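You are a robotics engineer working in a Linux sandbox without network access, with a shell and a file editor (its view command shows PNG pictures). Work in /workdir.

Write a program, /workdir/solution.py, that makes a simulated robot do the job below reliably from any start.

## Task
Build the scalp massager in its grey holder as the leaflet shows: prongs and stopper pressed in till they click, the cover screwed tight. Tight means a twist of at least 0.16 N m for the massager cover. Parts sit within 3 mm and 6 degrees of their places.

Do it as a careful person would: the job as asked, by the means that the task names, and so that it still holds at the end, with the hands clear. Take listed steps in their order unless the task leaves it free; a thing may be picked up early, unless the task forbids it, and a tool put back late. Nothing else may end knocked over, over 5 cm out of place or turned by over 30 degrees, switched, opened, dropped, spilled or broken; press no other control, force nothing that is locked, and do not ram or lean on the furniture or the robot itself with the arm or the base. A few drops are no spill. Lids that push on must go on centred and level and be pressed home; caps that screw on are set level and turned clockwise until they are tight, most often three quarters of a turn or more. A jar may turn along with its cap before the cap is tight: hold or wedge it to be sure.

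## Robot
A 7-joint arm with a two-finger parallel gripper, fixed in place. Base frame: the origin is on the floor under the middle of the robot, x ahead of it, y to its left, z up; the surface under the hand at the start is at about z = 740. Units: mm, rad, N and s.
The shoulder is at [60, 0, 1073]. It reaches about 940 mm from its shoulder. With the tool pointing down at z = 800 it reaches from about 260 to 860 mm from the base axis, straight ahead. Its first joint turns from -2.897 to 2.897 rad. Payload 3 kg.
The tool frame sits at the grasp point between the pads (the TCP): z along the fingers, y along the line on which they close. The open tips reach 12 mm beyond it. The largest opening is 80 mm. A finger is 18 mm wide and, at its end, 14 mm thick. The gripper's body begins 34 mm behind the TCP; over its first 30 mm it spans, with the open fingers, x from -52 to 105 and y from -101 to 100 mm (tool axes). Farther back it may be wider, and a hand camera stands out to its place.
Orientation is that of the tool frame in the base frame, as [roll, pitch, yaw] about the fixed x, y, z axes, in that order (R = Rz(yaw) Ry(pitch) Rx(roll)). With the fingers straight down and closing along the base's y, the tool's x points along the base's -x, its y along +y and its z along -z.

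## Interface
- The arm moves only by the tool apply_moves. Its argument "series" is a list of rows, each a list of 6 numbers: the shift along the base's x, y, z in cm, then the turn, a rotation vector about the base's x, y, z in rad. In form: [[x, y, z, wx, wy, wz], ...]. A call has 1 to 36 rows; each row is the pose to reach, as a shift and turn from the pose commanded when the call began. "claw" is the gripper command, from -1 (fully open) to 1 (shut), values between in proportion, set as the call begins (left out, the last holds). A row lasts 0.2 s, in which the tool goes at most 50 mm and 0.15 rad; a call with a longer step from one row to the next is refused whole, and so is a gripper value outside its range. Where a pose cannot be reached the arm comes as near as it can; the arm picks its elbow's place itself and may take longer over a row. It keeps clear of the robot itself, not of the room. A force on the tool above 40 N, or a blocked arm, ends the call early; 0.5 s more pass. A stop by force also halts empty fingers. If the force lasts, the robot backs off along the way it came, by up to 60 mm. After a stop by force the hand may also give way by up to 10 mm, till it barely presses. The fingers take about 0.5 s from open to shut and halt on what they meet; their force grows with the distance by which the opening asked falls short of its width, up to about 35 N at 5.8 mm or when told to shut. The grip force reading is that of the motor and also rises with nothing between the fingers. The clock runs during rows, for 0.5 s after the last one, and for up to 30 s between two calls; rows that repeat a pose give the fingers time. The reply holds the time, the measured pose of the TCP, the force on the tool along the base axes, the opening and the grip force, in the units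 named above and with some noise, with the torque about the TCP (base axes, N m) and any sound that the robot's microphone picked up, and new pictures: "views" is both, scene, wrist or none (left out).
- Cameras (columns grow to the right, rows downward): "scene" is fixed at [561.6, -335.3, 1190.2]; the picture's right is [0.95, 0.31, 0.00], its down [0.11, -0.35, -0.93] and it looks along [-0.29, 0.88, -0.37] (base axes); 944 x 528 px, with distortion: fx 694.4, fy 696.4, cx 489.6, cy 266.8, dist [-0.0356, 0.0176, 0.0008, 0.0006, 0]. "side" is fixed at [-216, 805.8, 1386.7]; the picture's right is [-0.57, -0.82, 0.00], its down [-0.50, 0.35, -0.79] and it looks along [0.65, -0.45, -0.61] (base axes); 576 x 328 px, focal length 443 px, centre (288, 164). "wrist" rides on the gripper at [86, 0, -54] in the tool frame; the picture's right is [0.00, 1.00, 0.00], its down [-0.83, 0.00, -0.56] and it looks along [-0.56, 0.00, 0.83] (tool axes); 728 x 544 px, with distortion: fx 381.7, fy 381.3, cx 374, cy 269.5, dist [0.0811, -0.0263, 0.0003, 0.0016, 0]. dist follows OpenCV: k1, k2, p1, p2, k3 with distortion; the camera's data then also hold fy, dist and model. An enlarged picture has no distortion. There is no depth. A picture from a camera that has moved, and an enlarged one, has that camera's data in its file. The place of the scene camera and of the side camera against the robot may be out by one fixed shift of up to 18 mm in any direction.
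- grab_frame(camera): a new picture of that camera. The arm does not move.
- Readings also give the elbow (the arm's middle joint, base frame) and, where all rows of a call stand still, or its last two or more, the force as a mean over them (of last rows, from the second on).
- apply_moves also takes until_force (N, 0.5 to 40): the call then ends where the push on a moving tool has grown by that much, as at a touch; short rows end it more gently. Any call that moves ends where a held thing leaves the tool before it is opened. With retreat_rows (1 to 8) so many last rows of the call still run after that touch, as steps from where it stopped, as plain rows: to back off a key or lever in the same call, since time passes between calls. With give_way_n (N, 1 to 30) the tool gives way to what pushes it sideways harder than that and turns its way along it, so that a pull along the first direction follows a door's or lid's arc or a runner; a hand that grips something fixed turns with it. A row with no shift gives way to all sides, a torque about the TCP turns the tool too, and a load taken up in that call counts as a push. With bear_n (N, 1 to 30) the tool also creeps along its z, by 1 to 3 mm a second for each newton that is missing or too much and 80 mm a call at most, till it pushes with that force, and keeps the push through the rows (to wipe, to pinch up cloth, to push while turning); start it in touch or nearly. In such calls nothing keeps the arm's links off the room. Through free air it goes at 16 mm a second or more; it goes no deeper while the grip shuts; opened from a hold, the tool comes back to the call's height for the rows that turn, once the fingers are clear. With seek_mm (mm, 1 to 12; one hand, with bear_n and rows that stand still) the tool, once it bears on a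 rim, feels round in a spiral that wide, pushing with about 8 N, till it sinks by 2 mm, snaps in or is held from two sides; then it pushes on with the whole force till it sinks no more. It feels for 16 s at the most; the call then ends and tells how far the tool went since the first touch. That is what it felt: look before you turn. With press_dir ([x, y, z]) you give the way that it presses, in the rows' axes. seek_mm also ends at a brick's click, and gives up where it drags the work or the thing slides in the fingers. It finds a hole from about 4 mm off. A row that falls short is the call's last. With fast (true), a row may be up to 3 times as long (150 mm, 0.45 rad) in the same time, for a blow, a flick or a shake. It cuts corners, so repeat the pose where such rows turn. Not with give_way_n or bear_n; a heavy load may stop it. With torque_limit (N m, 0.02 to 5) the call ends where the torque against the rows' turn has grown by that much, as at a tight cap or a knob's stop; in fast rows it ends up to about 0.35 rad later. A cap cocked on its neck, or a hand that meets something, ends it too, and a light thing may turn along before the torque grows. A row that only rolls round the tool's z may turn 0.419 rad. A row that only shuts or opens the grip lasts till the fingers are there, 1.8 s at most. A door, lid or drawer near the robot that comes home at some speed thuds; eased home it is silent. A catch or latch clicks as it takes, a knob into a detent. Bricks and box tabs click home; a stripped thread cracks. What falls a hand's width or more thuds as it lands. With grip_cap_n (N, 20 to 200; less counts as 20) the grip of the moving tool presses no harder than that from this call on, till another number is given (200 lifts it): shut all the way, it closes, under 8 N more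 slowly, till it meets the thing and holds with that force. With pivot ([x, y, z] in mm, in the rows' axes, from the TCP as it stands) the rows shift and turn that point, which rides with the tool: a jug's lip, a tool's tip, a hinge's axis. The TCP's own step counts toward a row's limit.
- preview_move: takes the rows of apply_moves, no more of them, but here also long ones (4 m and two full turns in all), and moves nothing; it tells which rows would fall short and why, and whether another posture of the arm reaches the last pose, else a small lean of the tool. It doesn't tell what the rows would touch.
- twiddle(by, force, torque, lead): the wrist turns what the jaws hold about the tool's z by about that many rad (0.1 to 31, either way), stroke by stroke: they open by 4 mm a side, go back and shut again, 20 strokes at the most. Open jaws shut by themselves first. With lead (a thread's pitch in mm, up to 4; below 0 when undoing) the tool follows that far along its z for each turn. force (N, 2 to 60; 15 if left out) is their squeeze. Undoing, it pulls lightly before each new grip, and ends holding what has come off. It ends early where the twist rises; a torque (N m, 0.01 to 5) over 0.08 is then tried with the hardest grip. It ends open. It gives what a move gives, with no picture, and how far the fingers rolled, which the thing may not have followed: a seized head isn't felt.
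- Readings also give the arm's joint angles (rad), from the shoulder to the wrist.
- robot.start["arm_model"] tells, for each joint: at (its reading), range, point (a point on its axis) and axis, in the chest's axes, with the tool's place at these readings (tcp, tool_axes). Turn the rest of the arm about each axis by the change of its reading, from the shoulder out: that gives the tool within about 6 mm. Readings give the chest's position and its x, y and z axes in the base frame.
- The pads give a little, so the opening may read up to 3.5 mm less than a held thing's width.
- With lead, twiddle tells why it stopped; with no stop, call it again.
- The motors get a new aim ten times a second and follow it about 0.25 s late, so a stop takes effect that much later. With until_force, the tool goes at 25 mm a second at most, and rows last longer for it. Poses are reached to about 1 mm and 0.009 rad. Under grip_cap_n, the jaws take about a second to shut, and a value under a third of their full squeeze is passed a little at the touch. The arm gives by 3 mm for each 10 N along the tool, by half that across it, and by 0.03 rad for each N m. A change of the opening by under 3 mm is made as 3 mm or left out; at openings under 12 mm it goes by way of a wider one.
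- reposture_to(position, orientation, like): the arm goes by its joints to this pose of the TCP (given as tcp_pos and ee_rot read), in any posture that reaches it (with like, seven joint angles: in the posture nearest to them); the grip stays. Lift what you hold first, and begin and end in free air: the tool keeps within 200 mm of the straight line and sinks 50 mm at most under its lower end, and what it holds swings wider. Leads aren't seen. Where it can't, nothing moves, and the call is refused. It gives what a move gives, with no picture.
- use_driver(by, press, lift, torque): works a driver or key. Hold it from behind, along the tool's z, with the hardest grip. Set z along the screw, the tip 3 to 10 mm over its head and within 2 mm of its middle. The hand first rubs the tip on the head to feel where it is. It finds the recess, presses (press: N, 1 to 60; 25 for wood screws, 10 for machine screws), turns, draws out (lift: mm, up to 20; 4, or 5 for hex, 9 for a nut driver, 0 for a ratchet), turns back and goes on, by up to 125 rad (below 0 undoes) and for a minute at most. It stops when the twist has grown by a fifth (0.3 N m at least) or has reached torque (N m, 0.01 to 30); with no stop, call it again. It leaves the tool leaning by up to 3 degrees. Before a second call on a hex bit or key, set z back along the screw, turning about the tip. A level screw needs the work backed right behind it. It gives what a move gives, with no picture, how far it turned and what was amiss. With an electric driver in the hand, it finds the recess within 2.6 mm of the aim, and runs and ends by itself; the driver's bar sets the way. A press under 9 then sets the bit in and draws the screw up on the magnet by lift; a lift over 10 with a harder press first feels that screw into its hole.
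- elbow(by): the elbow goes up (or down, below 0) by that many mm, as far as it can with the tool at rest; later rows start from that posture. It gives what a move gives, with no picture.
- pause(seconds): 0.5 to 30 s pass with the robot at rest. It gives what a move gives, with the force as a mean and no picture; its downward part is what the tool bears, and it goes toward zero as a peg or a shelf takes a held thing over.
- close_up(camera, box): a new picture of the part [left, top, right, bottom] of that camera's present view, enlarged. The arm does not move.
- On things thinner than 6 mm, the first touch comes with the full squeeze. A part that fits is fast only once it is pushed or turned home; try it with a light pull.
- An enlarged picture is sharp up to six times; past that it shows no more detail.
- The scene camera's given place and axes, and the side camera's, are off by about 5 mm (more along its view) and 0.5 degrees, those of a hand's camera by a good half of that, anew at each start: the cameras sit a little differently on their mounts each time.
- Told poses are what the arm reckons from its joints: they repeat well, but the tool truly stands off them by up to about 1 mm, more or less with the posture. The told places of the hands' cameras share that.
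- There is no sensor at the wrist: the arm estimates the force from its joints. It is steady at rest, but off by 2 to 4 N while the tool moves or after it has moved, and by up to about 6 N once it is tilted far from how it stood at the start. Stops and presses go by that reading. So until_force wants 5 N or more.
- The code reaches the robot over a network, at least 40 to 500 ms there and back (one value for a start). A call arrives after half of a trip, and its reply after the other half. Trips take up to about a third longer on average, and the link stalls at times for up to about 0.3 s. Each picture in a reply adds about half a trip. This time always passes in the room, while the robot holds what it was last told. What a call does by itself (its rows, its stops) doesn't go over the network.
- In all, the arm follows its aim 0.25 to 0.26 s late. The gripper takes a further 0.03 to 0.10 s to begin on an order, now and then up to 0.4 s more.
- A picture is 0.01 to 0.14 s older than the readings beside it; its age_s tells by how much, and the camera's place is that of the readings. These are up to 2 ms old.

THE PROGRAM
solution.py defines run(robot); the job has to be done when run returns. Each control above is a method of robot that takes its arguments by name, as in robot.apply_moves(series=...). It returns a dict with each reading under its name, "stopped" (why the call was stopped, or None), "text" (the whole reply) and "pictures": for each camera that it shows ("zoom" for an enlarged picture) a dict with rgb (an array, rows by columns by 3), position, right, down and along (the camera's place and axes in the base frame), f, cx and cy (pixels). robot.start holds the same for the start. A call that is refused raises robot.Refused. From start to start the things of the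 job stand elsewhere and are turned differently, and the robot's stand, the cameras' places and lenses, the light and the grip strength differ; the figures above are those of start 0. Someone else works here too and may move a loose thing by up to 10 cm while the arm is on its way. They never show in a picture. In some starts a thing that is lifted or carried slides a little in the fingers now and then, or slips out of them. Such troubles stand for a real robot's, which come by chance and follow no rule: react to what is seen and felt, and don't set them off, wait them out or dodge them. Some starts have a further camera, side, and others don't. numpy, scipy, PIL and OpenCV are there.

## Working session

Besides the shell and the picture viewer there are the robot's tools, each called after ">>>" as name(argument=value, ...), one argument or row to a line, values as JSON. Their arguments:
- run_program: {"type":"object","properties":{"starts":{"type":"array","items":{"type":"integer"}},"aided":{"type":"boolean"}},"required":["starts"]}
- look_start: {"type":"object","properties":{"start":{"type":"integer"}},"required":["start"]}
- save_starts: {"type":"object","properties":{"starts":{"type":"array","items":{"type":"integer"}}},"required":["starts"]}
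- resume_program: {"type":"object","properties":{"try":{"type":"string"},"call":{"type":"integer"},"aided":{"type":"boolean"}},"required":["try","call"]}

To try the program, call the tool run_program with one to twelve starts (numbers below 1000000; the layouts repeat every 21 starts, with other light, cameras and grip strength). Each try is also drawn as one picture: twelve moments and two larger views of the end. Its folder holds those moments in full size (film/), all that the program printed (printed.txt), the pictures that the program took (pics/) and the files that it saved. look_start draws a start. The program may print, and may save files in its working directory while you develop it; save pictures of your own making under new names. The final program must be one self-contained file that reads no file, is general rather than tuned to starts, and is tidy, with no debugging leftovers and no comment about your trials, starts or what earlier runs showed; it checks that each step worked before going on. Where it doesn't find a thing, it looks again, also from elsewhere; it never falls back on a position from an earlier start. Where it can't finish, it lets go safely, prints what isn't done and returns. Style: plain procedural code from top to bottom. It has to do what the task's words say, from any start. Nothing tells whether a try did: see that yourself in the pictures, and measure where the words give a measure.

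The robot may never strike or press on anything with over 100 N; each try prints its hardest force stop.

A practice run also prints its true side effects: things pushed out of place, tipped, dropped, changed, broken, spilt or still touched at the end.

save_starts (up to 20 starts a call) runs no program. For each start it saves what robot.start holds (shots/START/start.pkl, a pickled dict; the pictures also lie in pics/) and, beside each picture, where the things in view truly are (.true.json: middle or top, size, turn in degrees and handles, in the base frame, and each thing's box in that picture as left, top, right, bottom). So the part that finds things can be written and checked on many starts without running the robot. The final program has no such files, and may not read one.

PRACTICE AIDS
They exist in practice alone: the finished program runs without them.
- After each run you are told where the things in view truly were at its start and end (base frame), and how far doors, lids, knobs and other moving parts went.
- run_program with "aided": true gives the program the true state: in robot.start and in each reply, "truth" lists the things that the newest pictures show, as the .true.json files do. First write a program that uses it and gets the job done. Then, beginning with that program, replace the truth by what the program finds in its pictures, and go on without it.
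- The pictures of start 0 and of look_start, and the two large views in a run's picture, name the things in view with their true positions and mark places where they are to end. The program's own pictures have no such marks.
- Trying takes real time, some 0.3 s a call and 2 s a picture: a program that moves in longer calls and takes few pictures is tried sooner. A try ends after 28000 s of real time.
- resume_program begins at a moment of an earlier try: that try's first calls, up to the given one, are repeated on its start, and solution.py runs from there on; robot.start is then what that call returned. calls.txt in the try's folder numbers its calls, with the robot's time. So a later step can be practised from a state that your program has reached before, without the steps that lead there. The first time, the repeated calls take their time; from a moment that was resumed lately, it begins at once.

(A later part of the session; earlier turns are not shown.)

```bash
cd /workdir && ls dev && wc -l dev/*.py solution.py
```

```text
a_head.py
b_kin.py
c_shapes.py
ch.py
collect.py
d_vision.py
e_search.py
ed.py
f_room.py
g_motion.py
h_survey.py
i_grasps.py
j_handling.py
k_job.py
lib.py
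lm.py
meas.py
meas2.py
meas3.py
meas4.py
mk.sh
mont.py
sol_025.txt
sv.py
t1.py
t2.py
t3.py
t4.py
t5.py
t6.py
x0.py
z_cal.py
z_log.py
z_survey.py
    92 dev/a_head.py
    64 dev/b_kin.py
   120 dev/c_shapes.py
    20 dev/ch.py
    28 dev/collect.py
   183 dev/d_vision.py
   154 dev/e_search.py
     6 dev/ed.py
   150 dev/f_room.py
   106 dev/g_motion.py
   162 dev/h_survey.py
   170 dev/i_grasps.py
   186 dev/j_handling.py
   186 dev/k_job.py
    36 dev/lib.py
     7 dev/lm.py
    25 dev/meas.py
    19 dev/meas2.py
    54 dev/meas3.py
    24 dev/meas4.py
    10 dev/mont.py
     9 dev/sv.py
    20 dev/t1.py
    31 dev/t2.py
    32 dev/t3.py
    48 dev/t4.py
    33 dev/t5.py
    15 dev/t6.py
    59 dev/x0.py
    29 dev/z_cal.py
    33 dev/z_log.py
     8 dev/z_survey.py
  1595 solution.py
  3714 total
```

```bash
cd /workdir/dev && cat a_head.py b_kin.py c_shapes.py d_vision.py
```

```text
"""Build the scalp massager in its holder: plate, five prongs, tank, cover, stopper.

Lengths are in mm, and poses are 4 x 4 matrices in the base frame.
"""
import itertools
from functools import cache

import cv2
import numpy as np
from scipy.ndimage import binary_erosion, map_coordinates
from scipy.spatial.transform import Rotation

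TABLE = 740.0
UP = np.array([0.0, 0.0, 1.0])

arm = {}     # the robot, its model and its latest readings
world = {}   # what the pictures have shown so far


class Trouble(Exception):
    """A step did not go as planned; it may be tried again after a new look."""


# ---------------------------------------------------------------- poses

def pose(position=(0, 0, 0), axes=np.eye(3)):
    result = np.eye(4)
    result[:3, :3], result[:3, 3] = axes, position
    return result


def turn(axis, degrees):
    return pose(axes=cv2.Rodrigues(np.radians(degrees) * np.eye(3)['xyz'.index(axis)])[0])


def flat(x, y, z, yaw=0.0):
    return pose((x, y, z)) @ turn('z', yaw)


def raised(place, height):
    return pose(UP * height) @ place


def apply(place, points):
    """Points in the frame of one pose, or of each of a stack of poses, in base coordinates."""
    points = np.asarray(points, float)
    origin = place[..., :3, 3] if points.ndim == 1 else place[..., None, :3, 3]
    return points @ np.swapaxes(place[..., :3, :3], -1, -2) + origin


def inv(place):
    return np.linalg.inv(place)


def unit(vector):
    return vector / (np.linalg.norm(vector, axis=-1, keepdims=True) + 1e-12)


def bearing(vector):
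    return np.degrees(np.arctan2(vector[1], vector[0]))


def heading(yaw):
    return turn('z', yaw)[:3, 0]


def apart(one, other):
    """The distance (mm) and the angle (rad) between two poses."""
    angle = Rotation.from_matrix(one[:3, :3] @ other[:3, :3].T).magnitude()
    return np.linalg.norm(one[:3, 3] - other[:3, 3]), angle


def lean(place):
    """Degrees between a pose's z axis and the vertical."""
    return np.degrees(np.arccos(np.clip(place[2, 2], -1, 1)))


def hand_down(position, yaw, tilt=0.0, roll=0.0):
    """A tool pose with the fingers down and the camera toward yaw; a tilt above 0 raises the camera."""
    return flat(*position, yaw) @ turn('x', 180 + roll) @ turn('y', tilt)


def between(start, end, shares):
    """Poses on the straight way from start to end."""
    shares = np.asarray(shares, float)[:, None]
    spin = Rotation.from_matrix(end[:3, :3] @ start[:3, :3].T).as_rotvec()
    result = np.tile(start, (len(shares), 1, 1))
    result[:, :3, :3] = Rotation.from_rotvec(shares * spin).as_matrix() @ start[:3, :3]
    result[:, :3, 3] += shares * (end[:3, 3] - start[:3, 3])
    return result


# ---------------------------------------------------------------- the arm's kinematics

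def learn_arm(start):
    model = start['arm_model']
    chest = pose(start['chest position'], np.array(start['chest axes']).T)
    arm['zero'] = np.array(model['at'])
    arm['low'], arm['high'] = np.array(model['range']).T
    arm['points'] = apply(chest, model['point'])
    arm['axes'] = unit(np.array(model['axis']) @ chest[:3, :3].T)
    arm['zero tool'] = pose(start['tcp_pos'], Rotation.from_euler('xyz', start['ee_rot']).as_matrix())


def forward(joints):
    """For a stack of postures: a point on each joint's axis, the axes, and the tool poses."""
    link = np.tile(np.eye(4), (len(joints), 1, 1))
    points, axes = [], []
    for j, (point, axis) in enumerate(zip(arm['points'], arm['axes'])):
        points.append(apply(link, point))
        axes.append(link[:, :3, :3] @ axis)
        step = np.tile(np.eye(4), (len(joints), 1, 1))
        step[:, :3, :3] = Rotation.from_rotvec((joints[:, j] - arm['zero'][j])[:, None] * axis).as_matrix()
        step[:, :3, 3] = point - step[:, :3, :3] @ point
        link = link @ step
    return np.stack(points, 1), np.stack(axes, 1), link @ arm['zero tool']


def joint_room(joints):
    """How far each posture stays from the joints' ends and from a stretched elbow (rad)."""
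    room = np.minimum(joints - arm['low'], arm['high'] - joints).min(-1)
    return np.minimum(room, joints[..., 3] - 0.5)


def solve(targets, joints, steps=8, relax=False):
    """Postures for a stack of tool poses by the least joint motion, and whether they get there.

    With relax, the spare freedom is used to keep the joints off their ends and the elbow up.
    """
    joints = np.array(joints, float)
    for step in range(steps + 1):
        points, axes, tools = forward(joints)
        spin = Rotation.from_matrix(targets[..., :3, :3] @ np.swapaxes(tools[:, :3, :3], 1, 2)).as_rotvec()
        error = np.c_[(targets[..., :3, 3] - tools[:, :3, 3]) / 300, spin]
        if step == steps:
            return joints, np.linalg.norm(error, axis=1) < 0.004
        jacobian = np.concatenate([np.cross(axes, tools[:, None, :3, 3] - points) / 300, axes], 2)
        across = np.swapaxes(jacobian, 1, 2)
        inverse = jacobian @ np.linalg.inv(across @ jacobian + 0.001 * np.eye(6))
        change = (inverse @ error[..., None])[..., 0]
        if relax and step < steps - 6:
            wish = np.exp(4 * (arm['low'] - joints)) - np.exp(4 * (joints - arm['high']))
            wish[:, 2] -= 0.08 * joints[:, 2]
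            change += wish - (inverse @ across @ wish[..., None])[..., 0]
        change /= np.maximum(1, np.abs(change).max(1, keepdims=True) / 0.4)
        joints = np.clip(joints + change, arm['low'], arm['high'])


def seed_postures(target):
    swing = np.radians(bearing(target[:3, 3] - arm['points'][0]))
    seeds = [[swing + side, 0.5, -1.2 * side, 1.9, bend, 0.8, roll]
             for side, bend in ((0, 0), (0.6, 1.2), (-0.6, -1.2), (0.5, -1.2), (-0.5, 1.2))
             for roll in (1.0, -1.0, -2.8)]
    return np.array(seeds + [arm['joints']])



# ---------------------------------------------------------------- shapes

def turned(profile, x=0.0, y=0.0):
    """A round solid about an upright axis, from rows of (z, inner radius, outer radius)."""
    return {'middle': (x, y), 'half': (1, 1), 'round': True, 'profile': np.array(profile, float)}


def disc(radius, z, x=0.0, y=0.0):
    return turned([(z, 0, radius), (z + 0.1, 0, radius)], x, y)


def box(x, y, z, hollow=False):
    """A box from the ranges of its coordinates; a hollow one cuts into the solids listed before it."""
    return {'middle': (np.mean(x), np.mean(y)), 'half': (np.ptp(x) / 2, np.ptp(y) / 2), 'round': False,
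            'profile': np.array([(min(z), hollow, 1), (max(z), hollow, 1)], float)}


HOLES = [(0, 0), (16.3, 16.3), (-16.3, 16.3), (-16.3, -16.3), (16.3, -16.3)]
SEAT = 44.0          # the plate's underside above the holder's
FLOOR = 4.6          # the plate's floor above its underside
PRONG_LENGTH = 32.5  # from the collar to the tip
STOPPER_ON_BLOCK = flat(102, 0, 40)

# A part's z axis points up once it is built in, and its origin lies in the face that it then rests on.
SHAPES = {
    'holder': [box((-55.6, 55.6), (-55.6, 55.6), (0.8, 4.9)),
               turned([(4.9, 36, 47.8), (SEAT, 36, 47.8), (SEAT, 41.7, 47.8), (48.2, 41.7, 47.8), (49, 41.7, 46.6)]),
               box((-50, 50), (-8.3, 8.3), (SEAT, 50), hollow=True)],
    'plate': [turned([(0, 0, 39.6), (1.2, 0, 40.7), (FLOOR, 0, 40.7), (FLOOR, 34.8, 36.4), (14.6, 34.8, 36.4)]),
              box((43, 55.2), (-6, 6), (0, 14.5)), box((-55.2, -43), (-6, 6), (0, 14.5)),
              box((-44, 44), (-6, 6), (0, FLOOR))],
    'prong': [turned([(-30.8, 0, 1.8), (-30, 0, 2.5), (-27.5, 0, 3.5), (-12, 0, 4.8), (0, 0, 4.8), (0, 0, 7.0),
                      (3.5, 0, 7.1), (3.5, 0, 5.5), (15.9, 0, 5.5), (16.6, 0, 4.9)])],
    'tank': [turned([(0, 0, 32.4), (1.3, 0, 33.55), (38, 0, 33.55), (46, 0, 10.6), (72, 0, 10.6)])],
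    'cover': [turned([(0, 37.5, 41), (6, 37.5, 40.5), (40, 37.5, 40.4), (42.2, 35, 39.3), (50, 12.6, 21.6),
                      (66.7, 12.6, 21.6), (67.6, 12.6, 20.8)])],
    'stopper': [turned([(-8, 0, 6.5), (0, 0, 6.5), (0, 0, 10.45), (13, 0, 10.45), (13.9, 0, 9.4)])],
    'block': [box((-88, 122), (-28, 28), (0, 3)), box((-88, 122), (-21, 21), (3, 40))],
    'leaflet': [box((-210, 210), (0, 2), (0, 297))],
    'plate holes': [disc(5.15, FLOOR, *hole) for hole in HOLES],
    'block holes': [disc(5.15, 40, 34 * k) for k in range(-2, 3)],
    'tank mouth': [disc(7.0, 72)],
}
SHAPES['head'] = [turned(SHAPES['prong'][0]['profile'][5:])]
SHAPES['heads'] = [turned(SHAPES['head'][0]['profile'] + (FLOOR, 0, 0), *hole) for hole in HOLES]

HAND_BODY = [box((-17, 17), (-100, 100), (-60, -34)), box((-25, 25), (-100, 100), (-100, -60)),
             box((-52, -17), (-16, 16), (-80, -45)), box((17, 76), (-10, 10), (-90, -62)),
             box((76, 98), (-13, 13), (-81, -49)), box((98, 108), (-13, 13), (-75, -57)),
             box((-42, 42), (-95, 95), (-160, -100))]


def fingers(opening):
    return [box((-9.5, 9.5), (side * opening / 2, side * (opening / 2 + thickness)), z)
            for side in (-1, 1)
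            for thickness, z in ((15, (-6, 12)), (18.5, (-11, -6)), (22, (-17, -11)), (25.5, (-34, -17)))]


def inside(solids, points):
    result = np.zeros(points.shape[:-1], bool)
    for solid in solids:
        z, inner, outer = solid['profile'].T
        level = (points[..., 2] >= z[0]) & (points[..., 2] <= z[-1])
        some = points[level]
        across = np.abs(some[:, :2] - solid['middle']) / solid['half']
        size = np.hypot(*across.T) if solid['round'] else np.maximum(*across.T)
        result[level] = np.where(size < np.interp(some[:, 2], z, outer),
                                 size >= np.interp(some[:, 2], z, inner), result[level])
    return result


def corners(solid):
    """The solid's surface as a grid of vertices: along its profile, and round its axis."""
    rows = solid['profile']
    path = np.r_[rows[:, [2, 0]], rows[::-1, [1, 0]]]
    path = path[np.abs(path - np.roll(path, 1, 0)).sum(1) > 0]
    angles = np.linspace(0, 2 * np.pi, 60, endpoint=False)
    ring = np.c_[np.cos(angles), np.sin(angles)] if solid['round'] else [(1, 1), (-1, 1), (-1, -1), (1, -1)]
    xy = path[:, None, :1] * np.multiply(ring, solid['half']) + solid['middle']
    return np.dstack([xy, np.repeat(path[:, 1:], len(ring), 1)])


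@cache
def creases(kind):
    """Points on the edges between a shape's facets: place, direction, and both facets' normals."""
    found = []
    for grid in map(corners, SHAPES[kind]):
        onward, around = np.roll(grid, -1, 0) - grid, np.roll(grid, -1, 1) - grid
        normals = unit(np.cross(around + np.roll(around, -1, 0), onward))
        for edges, axis in ((onward, 1), (around, 0)):
            flats = [a.reshape(-1, 3) for a in (grid, edges, normals, np.roll(normals, 1, axis))]
            for k, (start, edge, one, other) in enumerate(zip(*flats)):
                share = np.linalg.norm(edge) / 2.0
                count = round(share) if share > 1 else int(k * share % 1 < share)
                found += [(start + edge * (i + 0.5) / count, unit(edge), one, other) for i in range(count)]
    points, _, one, other = found = np.array(found).swapaxes(0, 1)
    return found[:, inside(SHAPES[kind], points - 0.03 * (one + other))]


@cache
def skin(kind):
    """Points a millimetre apart all over a shape's surface."""
    vertices = np.concatenate([corners(solid).reshape(-1, 3) for solid in SHAPES[kind]])
    axes = [np.linspace(low + 0.01, high - 0.01, int(high - low) + 2)
            for low, high in zip(vertices.min(0), vertices.max(0))]
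    grid = np.stack(np.meshgrid(*axes), -1)
    filled = inside(SHAPES[kind], grid)
    return grid[filled & ~binary_erosion(filled)]


def box_skin(boxes, spacing):
    found = []
    for vertices in (corners(solid).reshape(-1, 3) for solid in boxes):
        low, high = vertices.min(0), vertices.max(0)
        axes = [np.linspace(a, b, int((b - a) / spacing) + 2) for a, b in zip(low, high)]
        grid = np.stack(np.meshgrid(*axes), -1).reshape(-1, 3)
        found.append(grid[((grid == low) | (grid == high)).any(1)])
    return np.concatenate(found)


# ---------------------------------------------------------------- pictures and outlines

CAMERA_IN_TOOL = np.array([86.0, 0.0, -54.0])
WOOD = np.array([200.0, 172.0, 130.0])   # every picture is scaled so that the table has this colour

# Each of these is above zero where a pixel has the thing's colour.
COLOURS = {
    'holder': lambda r, g, b: np.minimum(25 - (r - b), 0.8 * (150 - g)),
    'plate': lambda r, g, b: np.minimum(0.5 * (r - 95), 2 * (b - 0.8 * r)),
    'prong': lambda r, g, b: r + b - 2.15 * g - 6,
    'head': lambda r, g, b: r + b - 2.15 * g - 6,
    'heads': lambda r, g, b: r + b - 2.15 * g - 6,
    'tank': lambda r, g, b: r - 2.3 * b - 15,
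    'cover': lambda r, g, b: g - 1.15 * r - 6,
    'stopper': lambda r, g, b: np.minimum(0.5 * (r - 95), 2 * (b - 0.8 * r)),
    'leaflet': lambda r, g, b: b - 0.8 * r + 5,
    'plate holes': lambda r, g, b: hollows(b, 0.8),
    'block holes': lambda r, g, b: hollows(r, 0.5),
    'tank mouth': lambda r, g, b: hollows(r, 0.8),
}
LOOKS = {'plate': ('plate', 'plate holes'), 'block': ('block holes',), 'tank': ('tank', 'tank mouth')}


def hollows(image, share):
    """Above zero in spots that are darker than this share of their surroundings."""
    return share * cv2.morphologyEx(image.copy(), cv2.MORPH_CLOSE, np.ones((71, 71))) - image


def is_wood(rgb):
    red, green, blue = np.moveaxis(np.log(rgb + 8), -1, 0)
    return (np.abs(red - green - 0.16) < 0.24) & (np.abs(green - blue - 0.36) < 0.24)


def develop(shot):
    """A picture of the wrist camera, freed from distortion and from colour cast."""
    lens = np.array([[shot['f'], 0, shot['cx']], [0, shot['fy'], shot['cy']], [0, 0, 1]])
    rgb = cv2.GaussianBlur(shot['rgb'].astype(np.float32), (0, 0), 0.8)
    rgb = cv2.undistort(rgb, lens, np.array(shot['dist']))
    wood = is_wood(rgb)
    if wood.mean() > 0.03:
        arm['gain'] = (WOOD / np.median(rgb[wood], 0)).astype(np.float32)
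    told = pose(shot['position'], np.array([shot['right'], shot['down'], shot['along']]).T)
    return {'rgb': rgb * arm['gain'], 'lens': lens, 'told': told, 'tool': arm['tool'], 'opening': arm['opening']}


def colour(picture, kind):
    if kind not in picture:
        picture[kind] = COLOURS[kind](*np.moveaxis(picture['rgb'], -1, 0))
    return picture[kind]


def camera(picture):
    return picture['told'] @ arm['mount']


def pixels(picture, points):
    seen = apply(inv(camera(picture)), points) @ picture['lens'].T
    return seen[..., :2] / np.maximum(seen[..., 2:], 1e-3)


def on_level(picture, spots, height):
    """Where the rays through these pixels meet a level plane."""
    eye = camera(picture)
    rays = np.c_[spots, np.ones(len(spots))] @ inv(picture['lens']).T @ eye[:3, :3].T
    return eye[:3, 3] + rays * (height - eye[2, 3]) / np.minimum(rays[:, 2:], -1e-3)


def sample(image, spots, outside=np.nan):
    return map_coordinates(image, [spots[..., 1], spots[..., 0]], order=1, cval=outside)


def blocked(picture, points, things):
    """Which points are out of the picture, or behind the fingers or one of these things."""
    eye = camera(picture)[:3, 3]
    hidden = np.isnan(sample(picture['rgb'][..., 0], pixels(picture, points)))
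    ways = unit(eye - points)[:, None]
    near_eye = eye - ways * np.arange(50, 125, 2.0)[:, None]
    before = np.arange(50, 125, 2.0) < np.linalg.norm(eye - points, axis=1)[:, None]
    hidden |= (inside(fingers(picture['opening'] - 1), apply(inv(picture['tool']), near_eye)) & before).any(1)
    for thing in things:
        local = apply(inv(thing['place']), points[:, None] + ways * np.arange(2, 100, 2.0)[:, None])
        if np.linalg.norm(local[:, ::8], axis=2).min(initial=999) < 140:
            hidden |= inside(SHAPES[thing['kind']], local).any(1)
    return hidden


def outline(kind, place, picture):
    """Points on a thing's outline as the camera sees it, and the way out of the thing at each."""
    points, along, one, other = creases(kind)
    rays = points - apply(inv(place), camera(picture)[:3, 3])
    rim = (rays * one).sum(1) * (rays * other).sum(1) < 0
    points, rays, between_facets = points[rim], unit(rays[rim]), (one + other)[rim]
    out = unit(np.cross(along[rim], rays))
    out *= np.sign((out * between_facets).sum(1, keepdims=True))
    steps = np.r_[np.arange(-70, 70, 2.5), np.arange(-4.4, 4.5, 0.8)][:, None]
    free = ~inside(SHAPES[kind], (points + 0.3 * out)[:, None] + rays[:, None] * steps).any(1)
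    return apply(place, points[free]), out[free] @ place[:3, :3].T


def edges(kind, place, picture, others, reach):
    """The visible outline: its points, the ways out, and how far out (mm) the picture has the edge.

    The last is NaN where no edge of the thing's colour lies within reach. The fourth result is the
    size of a pixel at each point.
    """
    found = []
    for look in LOOKS.get(kind, [kind]):
        points, out = outline(look, place, picture)
        things = list(others) + [{'kind': kind, 'place': place}] * (look != kind)
        seen = ~blocked(picture, points + 0.7 * out + 0.5 * UP, things) & ~blocked(picture, points - 0.7 * out + 0.5 * UP, things)
        points, out = points[seen], out[seen]
        size = 1 / np.linalg.norm(pixels(picture, points + out) - pixels(picture, points), axis=1)
        found.append((points, out, nearest_edge(picture, look, points, out, size, reach), size))
    return [np.concatenate(part) for part in zip(*found)]


def nearest_edge(picture, look, points, out, size, reach):
    span = int(2 * reach / np.median(size)) + 4 if len(points) else 4
    steps = np.arange(-span - 4, span + 5) / 2
    lines = points[:, None] + (size[:, None] * steps)[..., None] * out[:, None]
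    values = sample(colour(picture, look), pixels(picture, lines))
    within, beyond = values[:, :-8], values[:, 8:]
    fall = values[:, 3:-5] - values[:, 5:-3]
    worth = np.where((within > 0) & (beyond < 0.3 * within) & (within - beyond > 14), fall, 0)
    peak = (fall >= np.roll(fall, 1, 1)) & (fall >= np.roll(fall, -1, 1))
    worth = (worth * peak * np.exp(-(steps[4:-4] * 2 / span) ** 2))[:, 1:-1]
    best, rows = np.nan_to_num(worth).argmax(1) + 1, np.arange(len(points))
    a, b, c = (fall[rows, best + k] for k in (-1, 0, 1))
    offset = (steps[4:-4][best] + (c - a) / (4 * (2 * b - a - c) + 1e-6)) * size
    return np.where(worth[rows, best - 1] > 0, offset, np.nan)


def leverage(points, out, frame):
    """How far each point moves outward as its thing shifts (mm) and turns (degrees) in a frame."""
    out = out @ frame[:3, :3]
    return np.c_[out, np.radians(np.cross(apply(inv(frame), points), out))]


def nudge(step):
    return pose(step[:3], Rotation.from_rotvec(step[3:], degrees=True).as_matrix())


def robust_step(matches, spread, done, reach, worth=25):
    """The least-squares step from matches (leverage, offsets, pixel sizes) and a prior of this spread.

    Neighbouring matches err alike, so all of them together count as no more than worth.
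    """
    rows, offsets, sizes = (np.concatenate(part) for part in zip(*matches))
    found = np.isfinite(offsets)
    rows, offsets, sizes = rows[found], offsets[found], sizes[found]
    prior = np.diag(1 / np.maximum(spread, 1e-3) ** 2)
    step = np.zeros(len(spread))
    for scale in (reach, reach / 2, reach / 4, reach / 6):
        misfit = (offsets - rows @ step) / np.maximum(scale, 0.6 * sizes)
        weights = 1 / (1 + misfit ** 2) ** 2 / (0.5 * sizes) ** 2 / max(1, len(rows) / worth)
        step = np.linalg.solve(rows.T * weights @ rows + prior, rows.T * weights @ offsets - prior @ done)
    return step


def fit(kind, guess, pictures, spread, others=(), reach=6.0, frame=None):
    """The pose near a guess whose outline agrees best with the pictures, and the share that agrees.

    spread: how far the guess may be off, along (mm) and about (degrees) the axes of the frame, which
    are those of the base through the thing's origin unless given.
    """
    frame = pose(guess[:3, 3]) if frame is None else frame
    done = np.zeros(6)
    for reach in np.geomspace(reach, 1.2, 4 + int(reach / 4)):
        moved = frame @ nudge(done)
        found = [edges(kind, moved @ inv(frame) @ guess, picture, others, reach) for picture in pictures]
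        matches = [(leverage(points, out, moved), offsets, sizes) for points, out, offsets, sizes in found]
        done = done + robust_step(matches, np.array(spread, float), done, reach)
    place = frame @ nudge(done) @ inv(frame) @ guess
    return place, agreement(kind, place, pictures, others)


def agreement(kind, place, pictures, others=()):
    """The share of a thing's visible outline that the pictures bear out; little counts where little shows."""
    found = [edges(kind, place, picture, others, 1.5) for picture in pictures]
    good = np.concatenate([np.abs(offsets) < 0.3 + 2 * sizes for _, _, offsets, sizes in found])
    return good.sum() / max(len(good), 0.6 * len(outline(LOOKS.get(kind, [kind])[0], place, pictures[0])[0]), 1)
```

```bash
cd /workdir/dev && cat e_search.py f_room.py g_motion.py
```

```text
# ---------------------------------------------------------------- finding things on the table

SPAN = 500   # the maps reach this far to each side of world['middle']

# How each thing rests, the height at which it is best told from above, and the turns worth trying.
RESTING = {
    'holder': (np.eye(4), 6, range(0, 90, 10)),
    'leaflet': (turn('x', -27), 0, range(0, 360, 6)),
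    'block': (np.eye(4), 40, range(0, 180, 4)),
    'stopper': (flat(0, 0, 40), 54, [0]),
    'plate': (np.eye(4), 9, range(0, 180, 10)),
    'tank': (np.eye(4), 38, [0]),
    'cover': (np.eye(4), 42, [0]),
    'prong': (flat(8, 0, 6.9) @ turn('y', 83), 7, range(0, 180, 12)),
}
# What the view from above leaves open.
VARIANTS = {'prong': [turn('z', 0), turn('z', 180)], 'leaflet': [pose((x, 0, 0)) for x in (-90, -45, 0, 45, 90)]}
CONVINCING = {'holder': 0.7, 'leaflet': 0.35, 'block': 0.45, 'stopper': 0.55, 'plate': 0.55, 'tank': 0.4, 'cover': 0.4,
              'prong': 0.6}


def cells(points, size):
    """Row and column of the map cell under each point."""
    index = np.clip(np.rint((points[..., :2] - world['middle'][:2] + SPAN) / size), 0, 2 * SPAN // size)
    return index[..., 0].astype(int), index[..., 1].astype(int)


def cell_points(size, height=TABLE):
    steps = np.arange(-SPAN, SPAN + 1, size)
    return np.stack(np.meshgrid(steps, steps, [0], indexing='ij'), -1)[:, :, 0] + [*world['middle'][:2], height]


def top_view(pictures, test, height, size):
    """For each map cell at this height, the share of the pictures that show it and pass the test there."""
    grid, layers = cell_points(size, height), []
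    for picture in pictures:
        image = np.where(picture['rgb'].any(-1), test(picture), np.nan).astype(np.float32)
        for solid in fingers(picture['opening']):
            spots = pixels(picture, apply(picture['tool'], corners(solid).reshape(-1, 3)))
            cv2.fillConvexPoly(image, cv2.convexHull(spots.astype(np.int32)), np.nan)
        layers.append(sample(image, pixels(picture, grid)))
    return np.nansum(layers, 0) / np.maximum(np.isfinite(layers).sum(0), 1)


def round_kernel(radius):
    return cv2.getStructuringElement(cv2.MORPH_ELLIPSE, (2 * int(radius) + 1,) * 2)


def stamp(look, place, size):
    """A filter that answers with 1 where a thing, turned as given, is seen from above."""
    spots = np.rint(apply(place, skin(look))[:, :2] / size).astype(int)
    half = np.abs(spots).max() + 3
    shape = np.zeros((2 * half + 1,) * 2, np.float32)
    shape[tuple((spots + half).T)] = 1
    band = cv2.dilate(shape, round_kernel(2)) - shape
    return shape / shape.sum() - band / band.sum()


def lie_down(place):
    """The pose in which a prong comes to rest here, on the table or on the holder's or block's foot."""
    way = heading(bearing(place[:3, 2]))
    z, _, radius = SHAPES['prong'][0]['profile'].T
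    points = np.array([*place[:2, 3], TABLE + 2]) + z[:, None] * way
    ground = np.zeros(len(z))
    for thing in known('holder', 'block'):
        foot = SHAPES[thing['kind']][:1]
        ground[inside(foot, apply(inv(thing['place']), points))] = foot[0]['profile'][-1, 0]
    slopes = np.linspace(-0.2, 0.4, 61)
    heights = (ground + radius - slopes[:, None] * (z + 5)).max(1)
    slope = slopes[heights.argmin()]
    height = TABLE + heights.min() + 5 * slope
    return flat(*place[:2, 3], height, bearing(way)) @ turn('y', 90 - np.degrees(np.arcsin(slope)))


def fit_resting(kind, guess, pictures, others, reach):
    if kind != 'prong':
        return fit(kind, guess, pictures, (reach, reach, 7 if kind == 'holder' else 0.7, 0, 0, 10), others, reach)
    guess, _ = fit(kind, lie_down(guess), pictures, (reach, reach, 3, 4, 4, 15), others, reach)
    place, quality = fit(kind, lie_down(guess), pictures, (2, 2, 0.5, 2, 2, 5), others, 2)
    return lie_down(place), quality


def known(*kinds, but=None):
    return [thing for thing in world['things'] if thing is not but and (not kinds or thing['kind'] in kinds)]


def loose(*kinds):
    return [thing for thing in known(*kinds) if not thing['set']]


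def forget(thing):
    world['things'] = known(but=thing)


def search(kind, pictures, count=1):
    """Add up to count things of this kind that the pictures show to the known ones."""
    rest, height, yaws = RESTING[kind]
    look = LOOKS.get(kind, [kind])[0]
    size = {'leaflet': 8, 'holder': 4}.get(kind, 2)
    share = top_view(pictures, lambda picture: colour(picture, look) > 0, TABLE + height, size)
    if kind == 'prong':
        share -= cv2.morphologyEx(share, cv2.MORPH_OPEN, round_kernel(9))
    share *= world['area'][::size // 2, ::size // 2]
    for thing in known(kind):
        share = erase(share, thing, size)
    stamps = [stamp(look, turn('z', yaw) @ rest, size) for yaw in yaws]
    for _ in range(count + 4):
        scores = np.array([cv2.filter2D(share, -1, each, borderType=cv2.BORDER_CONSTANT) for each in stamps])
        if kind == 'leaflet':
            scores *= [(cell_points(size) - world['middle']) @ heading(yaw + 90) > 0 for yaw in yaws]
        if scores.max() < 0.08:
            return
        k, *cell = np.unravel_index(scores.argmax(), scores.shape)
        spot = cell_points(size)[tuple(cell)][:2]
        guesses = [flat(*spot, TABLE, yaws[k]) @ variant @ rest for variant in VARIANTS.get(kind, [np.eye(4)])]
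        place, quality = max((fit_resting(kind, guess, pictures, known(), 3 * size) for guess in guesses), key=second)
        dbg('     try', kind, np.round(place[:3, 3], 1), round(scores.max(), 2), round(quality, 2)) if DEBUG or quality < CONVINCING[kind] else 0  # DEV
        twice = any(np.linalg.norm(middle_of(thing) - middle_of({'kind': kind, 'place': place})) < 6 for thing in known())
        convincing = quality > CONVINCING[kind] + max(0, 0.25 - scores.max()) and not twice
        if convincing:
            world['things'].append({'kind': kind, 'place': place, 'set': kind in ('holder', 'leaflet')})
            count -= 1
        if count == 0:
            return
        share = erase(share, {'kind': look, 'place': place if convincing else guesses[len(guesses) // 2]}, size)


def middle_of(thing):
    return apply(thing['place'], skin(thing['kind']).mean(0))


def second(pair):
    return pair[1]


def erase(image, thing, size, margin=3):
    covered = np.zeros(image.shape, np.uint8)
    covered[cells(apply(thing['place'], skin(thing['kind'])), size)] = 1
    return image * (cv2.dilate(covered, round_kernel(margin / size)) == 0)


def map_table(pictures):
    """Where bare wood shows, and the table's extent."""
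    wood = top_view(pictures, lambda picture: is_wood(picture['rgb']), TABLE, 2) > 0.15
    wood = cv2.morphologyEx(wood.astype(np.uint8), cv2.MORPH_OPEN, round_kernel(4))
    if not wood.any():
        raise Trouble('the table is not to be seen')
    _, labels, stats, _ = cv2.connectedComponentsWithStats(wood)
    top = labels == 1 + stats[1:, cv2.CC_STAT_AREA].argmax()
    world['wood'] = wood
    world['table'] = cv2.fillConvexPoly(np.zeros_like(wood), cv2.convexHull(cv2.findNonZero(top.astype(np.uint8))), 1)
    world['area'] = world['table']


# ---------------------------------------------------------------- keeping clear of things

MARGINS = np.array([0.8, 2, 3.5, 5, 8, 12, 18])
TALLEST = 1010.0     # nothing on the table stands higher than the leaflet
MAST = (-160, 160)   # the post on the robot's own stand


def build_roofs(but=()):
    """Height maps of everything except these things, grown by each of the margins."""
    heights = world['clutter'].copy()
    for thing in known():
        if not any(thing is other for other in but):
            points = apply(thing['place'], skin(thing['kind']))
            np.maximum.at(heights, cells(points, 1), points[:, 2].astype(np.float32))
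    roofs, grown = [], 0
    for margin in MARGINS:
        heights = cv2.dilate(heights, round_kernel(round(margin) - grown))
        grown = round(margin)
        roofs.append(heights + np.float32(margin))
    world['roofs'] = np.dstack(roofs)


def margins_kept(points):
    """For each of a stack of point sets, how many of the margins all its points keep."""
    if 'roofs' not in world:
        return (points[..., 2].min(-1)[:, None] > TALLEST + MARGINS).sum(1)
    return (points[..., 2:] > world['roofs'][cells(points, 1)]).all(1).sum(1)


@cache
def hand_skin(opening):
    """Points on the fingers, including the room that they close through, and on the rest of the hand."""
    gap = box((-9.5, 9.5), (-opening / 2, opening / 2), (11.9, 12))
    return box_skin(fingers(opening) + [gap], 3.0), box_skin(HAND_BODY, 9.0)


def hand_room(tools, opening, load=None):
    """A grade for the room round the hand and its load at each tool pose: 0 collides, 5 is ample."""
    tips, body = hand_skin(round(opening))
    if load is not None:
        tips = np.r_[tips, apply(load['hold'], skin(load['kind'])[::23])]
    grades = []
    for some in np.array_split(tools, len(tools) // 100 + 1):
        bulk = apply(some, body)
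        over_table = (bulk[..., 2].min(1)[:, None] > TABLE + MARGINS).sum(1)
        grades.append(np.minimum(margins_kept(apply(some, tips)), np.minimum(margins_kept(bulk), over_table) - 2))
    return np.clip(np.concatenate(grades), 0, 5)


BALL = unit(np.array([p for p in itertools.product((-2, -1, 0, 1, 2), repeat=3) if max(np.abs(p)) == 2], float))


def arm_clear(joints):
    """Whether the arm, taken as a row of balls, keeps off the mast, the table and the things on it."""
    points, axes, tools = forward(joints)
    elbow, wrist = points[:, 3], points[:, 4]
    balls = [(apply(tools, (0, 0, -190)), 52), (wrist + 50 * axes[:, 5], 52), (wrist - 50 * axes[:, 5], 52)]
    balls += [(wrist + share * (elbow - wrist), 55 + 30 * share) for share in (0, 0.2, 0.4, 0.6, 0.8, 1)]
    surface = np.concatenate([middle[:, None] + radius * BALL for middle, radius in balls], 1)
    off_mast = np.linalg.norm(points[:, 2:, :2] - MAST, axis=2).min(1) > 135
    return (margins_kept(surface) >= 6) & (surface[..., 2].min(1) > TABLE + 10) & off_mast


def postures(route):
    """Postures at the first of these tool poses from which the arm can follow them all, the nearest first."""
    joints, good = solve(route[-1], seed_postures(route[-1]), 40, relax=True)
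    for target in route[::-1]:
        joints = joints[good]
        if len(joints) == 0:
            return joints
        joints, good = solve(target, joints, 6)
        good &= (joint_room(joints) > 0.08) & (np.abs(joints[:, 2]) < 1.6) & arm_clear(joints)
    for refused in arm['refused']:
        good &= np.abs(joints - refused).max(1) > 0.25
    return np.array(sorted(joints[good], key=effort))


def effort(joints):
    """What a posture costs: the way there, and nearness to the joints' ends."""
    way = np.abs(joints - arm['joints']) @ (1, 1, 1, 1, 0.7, 0.7, 0.35)
    return way + abs(joints[2]) + 0.5 * abs(joints[4]) + 8 * max(0, 0.35 - joint_room(joints))


def choose(options, least=1):
    """The best of the options that is clear and within reach, with its posture; or None.

    An option holds a cost, the fingers' opening, and a route: tool poses joined by straight moves.
    """
    options = sorted((option for option in options if within_reach(option['route'][-1])), key=lambda option: option['cost'])
    best, bound = None, np.inf
    for batch in (options[k:k + 120] for k in range(0, len(options), 120)):
        if batch[0]['cost'] >= bound:
            break
        for opening in {option['opening'] for option in batch}:
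            some = [option for option in batch if option['opening'] == opening]
            for option, grade in zip(some, hand_room(np.array([option['route'][-1] for option in some]), opening)):
                option['grade'] = grade
        for option in sorted((option for option in batch if option['grade'] >= least), key=price):
            if price(option) >= bound:
                break
            option['grade'] = hand_room(waypoints(option['route'], 6), option['opening']).min()
            found = postures(waypoints(option['route'], 45)) if option['grade'] >= least else []
            if len(found) and price(option) + 0.4 * effort(found[0]) < bound:
                best, bound = {**option, 'joints': found[0]}, price(option) + 0.4 * effort(found[0])
    return best


def price(option):
    return option['cost'] + (9, 6, 3.5, 2, 1, 0)[option['grade']]


def within_reach(tool):
    return np.linalg.norm(apply(tool, (0, 0, -207)) - arm['points'][0]) < 795


def waypoints(route, spacing):
    found = [route[0][None]]
    for start, end in zip(route, route[1:]):
        distance, angle = apart(start, end)
        count = int(max(distance, 120 * angle) / spacing) + 1
        found.append(between(start, end, np.arange(1, count + 1) / count))
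    return np.concatenate(found)


def lifted(joints, height):
    """A posture like this one with the hand at least so high, drawn in where the arm is far out."""
    tool = forward(joints[None])[2][0]
    target = raised(tool, max(0, height - tool[2, 3]))
    inward = -heading(bearing(tool[:3, 3] - arm['points'][0]))
    for pull in (0, 30, 70, 120):
        found, good = solve(pose(pull * inward) @ target, joints[None], 20)
        if good[0] and joint_room(found[0]) > 0.05:
            return found[0]
    return joints


def joint_path(goal, load):
    """Postures on a clear way to the goal, as low as the things in between allow."""
    ends = np.array([arm['joints'], goal])
    wanted = min(4, hand_room(forward(ends)[2], arm['opening'], load).min())
    for height in (0, 830, 870, 910, 960, 1020, 1090):
        path = np.array([ends[0], lifted(ends[0], height), lifted(goal, height), goal])
        counts = [int(np.abs(b - a).max() / 0.03) + 2 for a, b in zip(path, path[1:])]
        steps = np.concatenate([np.linspace(a, b, count) for a, b, count in zip(path, path[1:], counts)])
        tools = forward(steps)[2]
        if hand_room(tools, arm['opening'], load).min() >= wanted and arm_clear(steps[6:]).all():
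            return path
    raise Trouble('there is no clear way for the arm')


# ---------------------------------------------------------------- moving

def note(reply):
    arm['tool'] = pose(reply['tcp_pos'], Rotation.from_euler('xyz', reply['ee_rot']).as_matrix())
    arm['joints'], arm['opening'] = np.array(reply['joint angles']), reply['opening']
    heard = [line for line in reply['text'].splitlines() if line.startswith('heard')]
    arm['clicks'] += sum('snap' in line or 'click' in line for line in heard)
    return reply


def stay(rows=1, **options):
    return note(arm['robot'].apply_moves(series=[[0.0] * 6] * rows, **options))


def look():
    return develop(stay(views='wrist')['pictures']['wrist'])


def set_opening(width):
    """The gripper skips small changes, so these go by way of a wider opening."""
    for step in (8, 0) if 0.7 < abs(width - arm['opening']) < 4 < width else (0,):
        stay(2, claw=float(np.clip(1 - (width + step) / 40, -1, 1)))


def glide(target, stride=25.0, **options):
    """Move in a straight line, by stride mm a row. Tells whether a force ended the move."""
    if apart(arm['tool'], target)[1] > 0.1:
        stride = min(stride, 17)
    steps = waypoints([arm['tool'], target], stride)[1:]
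    for batch in np.array_split(steps, len(steps) // 36 + 1):
        shifts = (batch[:, :3, 3] - arm['tool'][:3, 3]) / 10
        turns = Rotation.from_matrix(batch[:, :3, :3] @ arm['tool'][:3, :3].T).as_rotvec()
        if note(arm['robot'].apply_moves(series=np.c_[shifts, turns].tolist(), **options))['stopped']:
            return True
    return False


def settle(target, stride=25.0, within=0.45):
    """Move through free air to a pose, and correct what is left."""
    for _ in range(3):
        if glide(target, stride):
            raise Trouble('the hand was stopped on its way')
        distance, angle = apart(arm['tool'], target)
        if distance < within and angle < within / 70:
            return
    if distance > 2.0 or angle > 0.03:
        raise Trouble('the hand did not get to its place')


def feel_down(target, force, beyond=0.0):
    """Go down to a pose, or so far beyond it, till the push has grown by force. Gives the height left."""
    if arm['tool'][2, 3] < target[2, 3] + 12 or not glide(raised(target, 8), 5, until_force=force):
        glide(raised(target, -beyond), 2, until_force=force)
    return arm['tool'][2, 3] - target[2, 3]


def swing_to(joints):
    """One stretch by the joints. Tells whether the arm took the posture that was asked for."""
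    tool = forward(joints[None])[2][0]
    angles = Rotation.from_matrix(tool[:3, :3]).as_euler('xyz')
    try:
        reply = arm['robot'].reposture_to(position=tool[:3, 3].tolist(), orientation=angles.tolist(), like=joints.tolist())
    except arm['robot'].Refused:
        dbg('   REFUSED', sys.exc_info()[1], show(arm['tool']), '->', show(tool), arm['joints'].round(2), joints.round(2))  # DEV
        return False
    if note(reply)['stopped']:
        raise Trouble(f"the arm was stopped on its way: {reply['stopped'].split(';')[0]}")
    if np.abs(arm['joints'] - joints).max() > 0.15: dbg('   posture off', (arm['joints'] - joints).round(2), joints.round(2)) # DEV
    return np.abs(arm['joints'] - joints).max() < 0.2


def travel(goal, load=None):
    """Go by the joints to a posture, in short stretches along a clear way."""
    for stretch in (0.6, 0.3):
        path, stops = joint_path(goal, load), []
        for start, end in zip(path, path[1:]):
            count = int(np.ceil((np.abs(end - start) / (1, 1, 1, 1, 2, 2, 3)).max() / stretch - 0.01))
            stops += list(np.linspace(start, end, count + 1)[1:])
        if all(map(swing_to, stops)):
            return
    arm['refused'].append(goal)
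    raise Trouble('the arm does not take the posture that is needed')


def rise(height):
    """Lift the hand straight up to a height, drawing it in where the arm is far out."""
    if arm['tool'][2, 3] < height - 2:
        glide(forward(lifted(arm['joints'], height)[None])[2][0], 35)


def view_from_above(point, height):
    """A picture of a point on the table, from as nearly overhead as the arm can get."""
    outward = bearing(point - arm['points'][0])
    options = []
    for yaw, slant in itertools.product(range(-180, 180, 30), (0, 12, 24, 36)):
        eye = [*point[:2], TABLE] + height * (UP - np.tan(np.radians(slant)) * heading(outward))
        aim = Rotation.from_rotvec(-slant * heading(outward + 90), degrees=True).as_matrix()
        tool = pose(eye, aim) @ hand_down((0, 0, 0), outward + yaw, 34) @ pose(-CAMERA_IN_TOOL)
        options.append({'cost': slant / 5, 'opening': round(arm['opening']), 'route': [tool]})
    best = choose(options, least=4)
    if best is None:
        raise Trouble('no place to look from')
    travel(best['joints'])
    return look()
```

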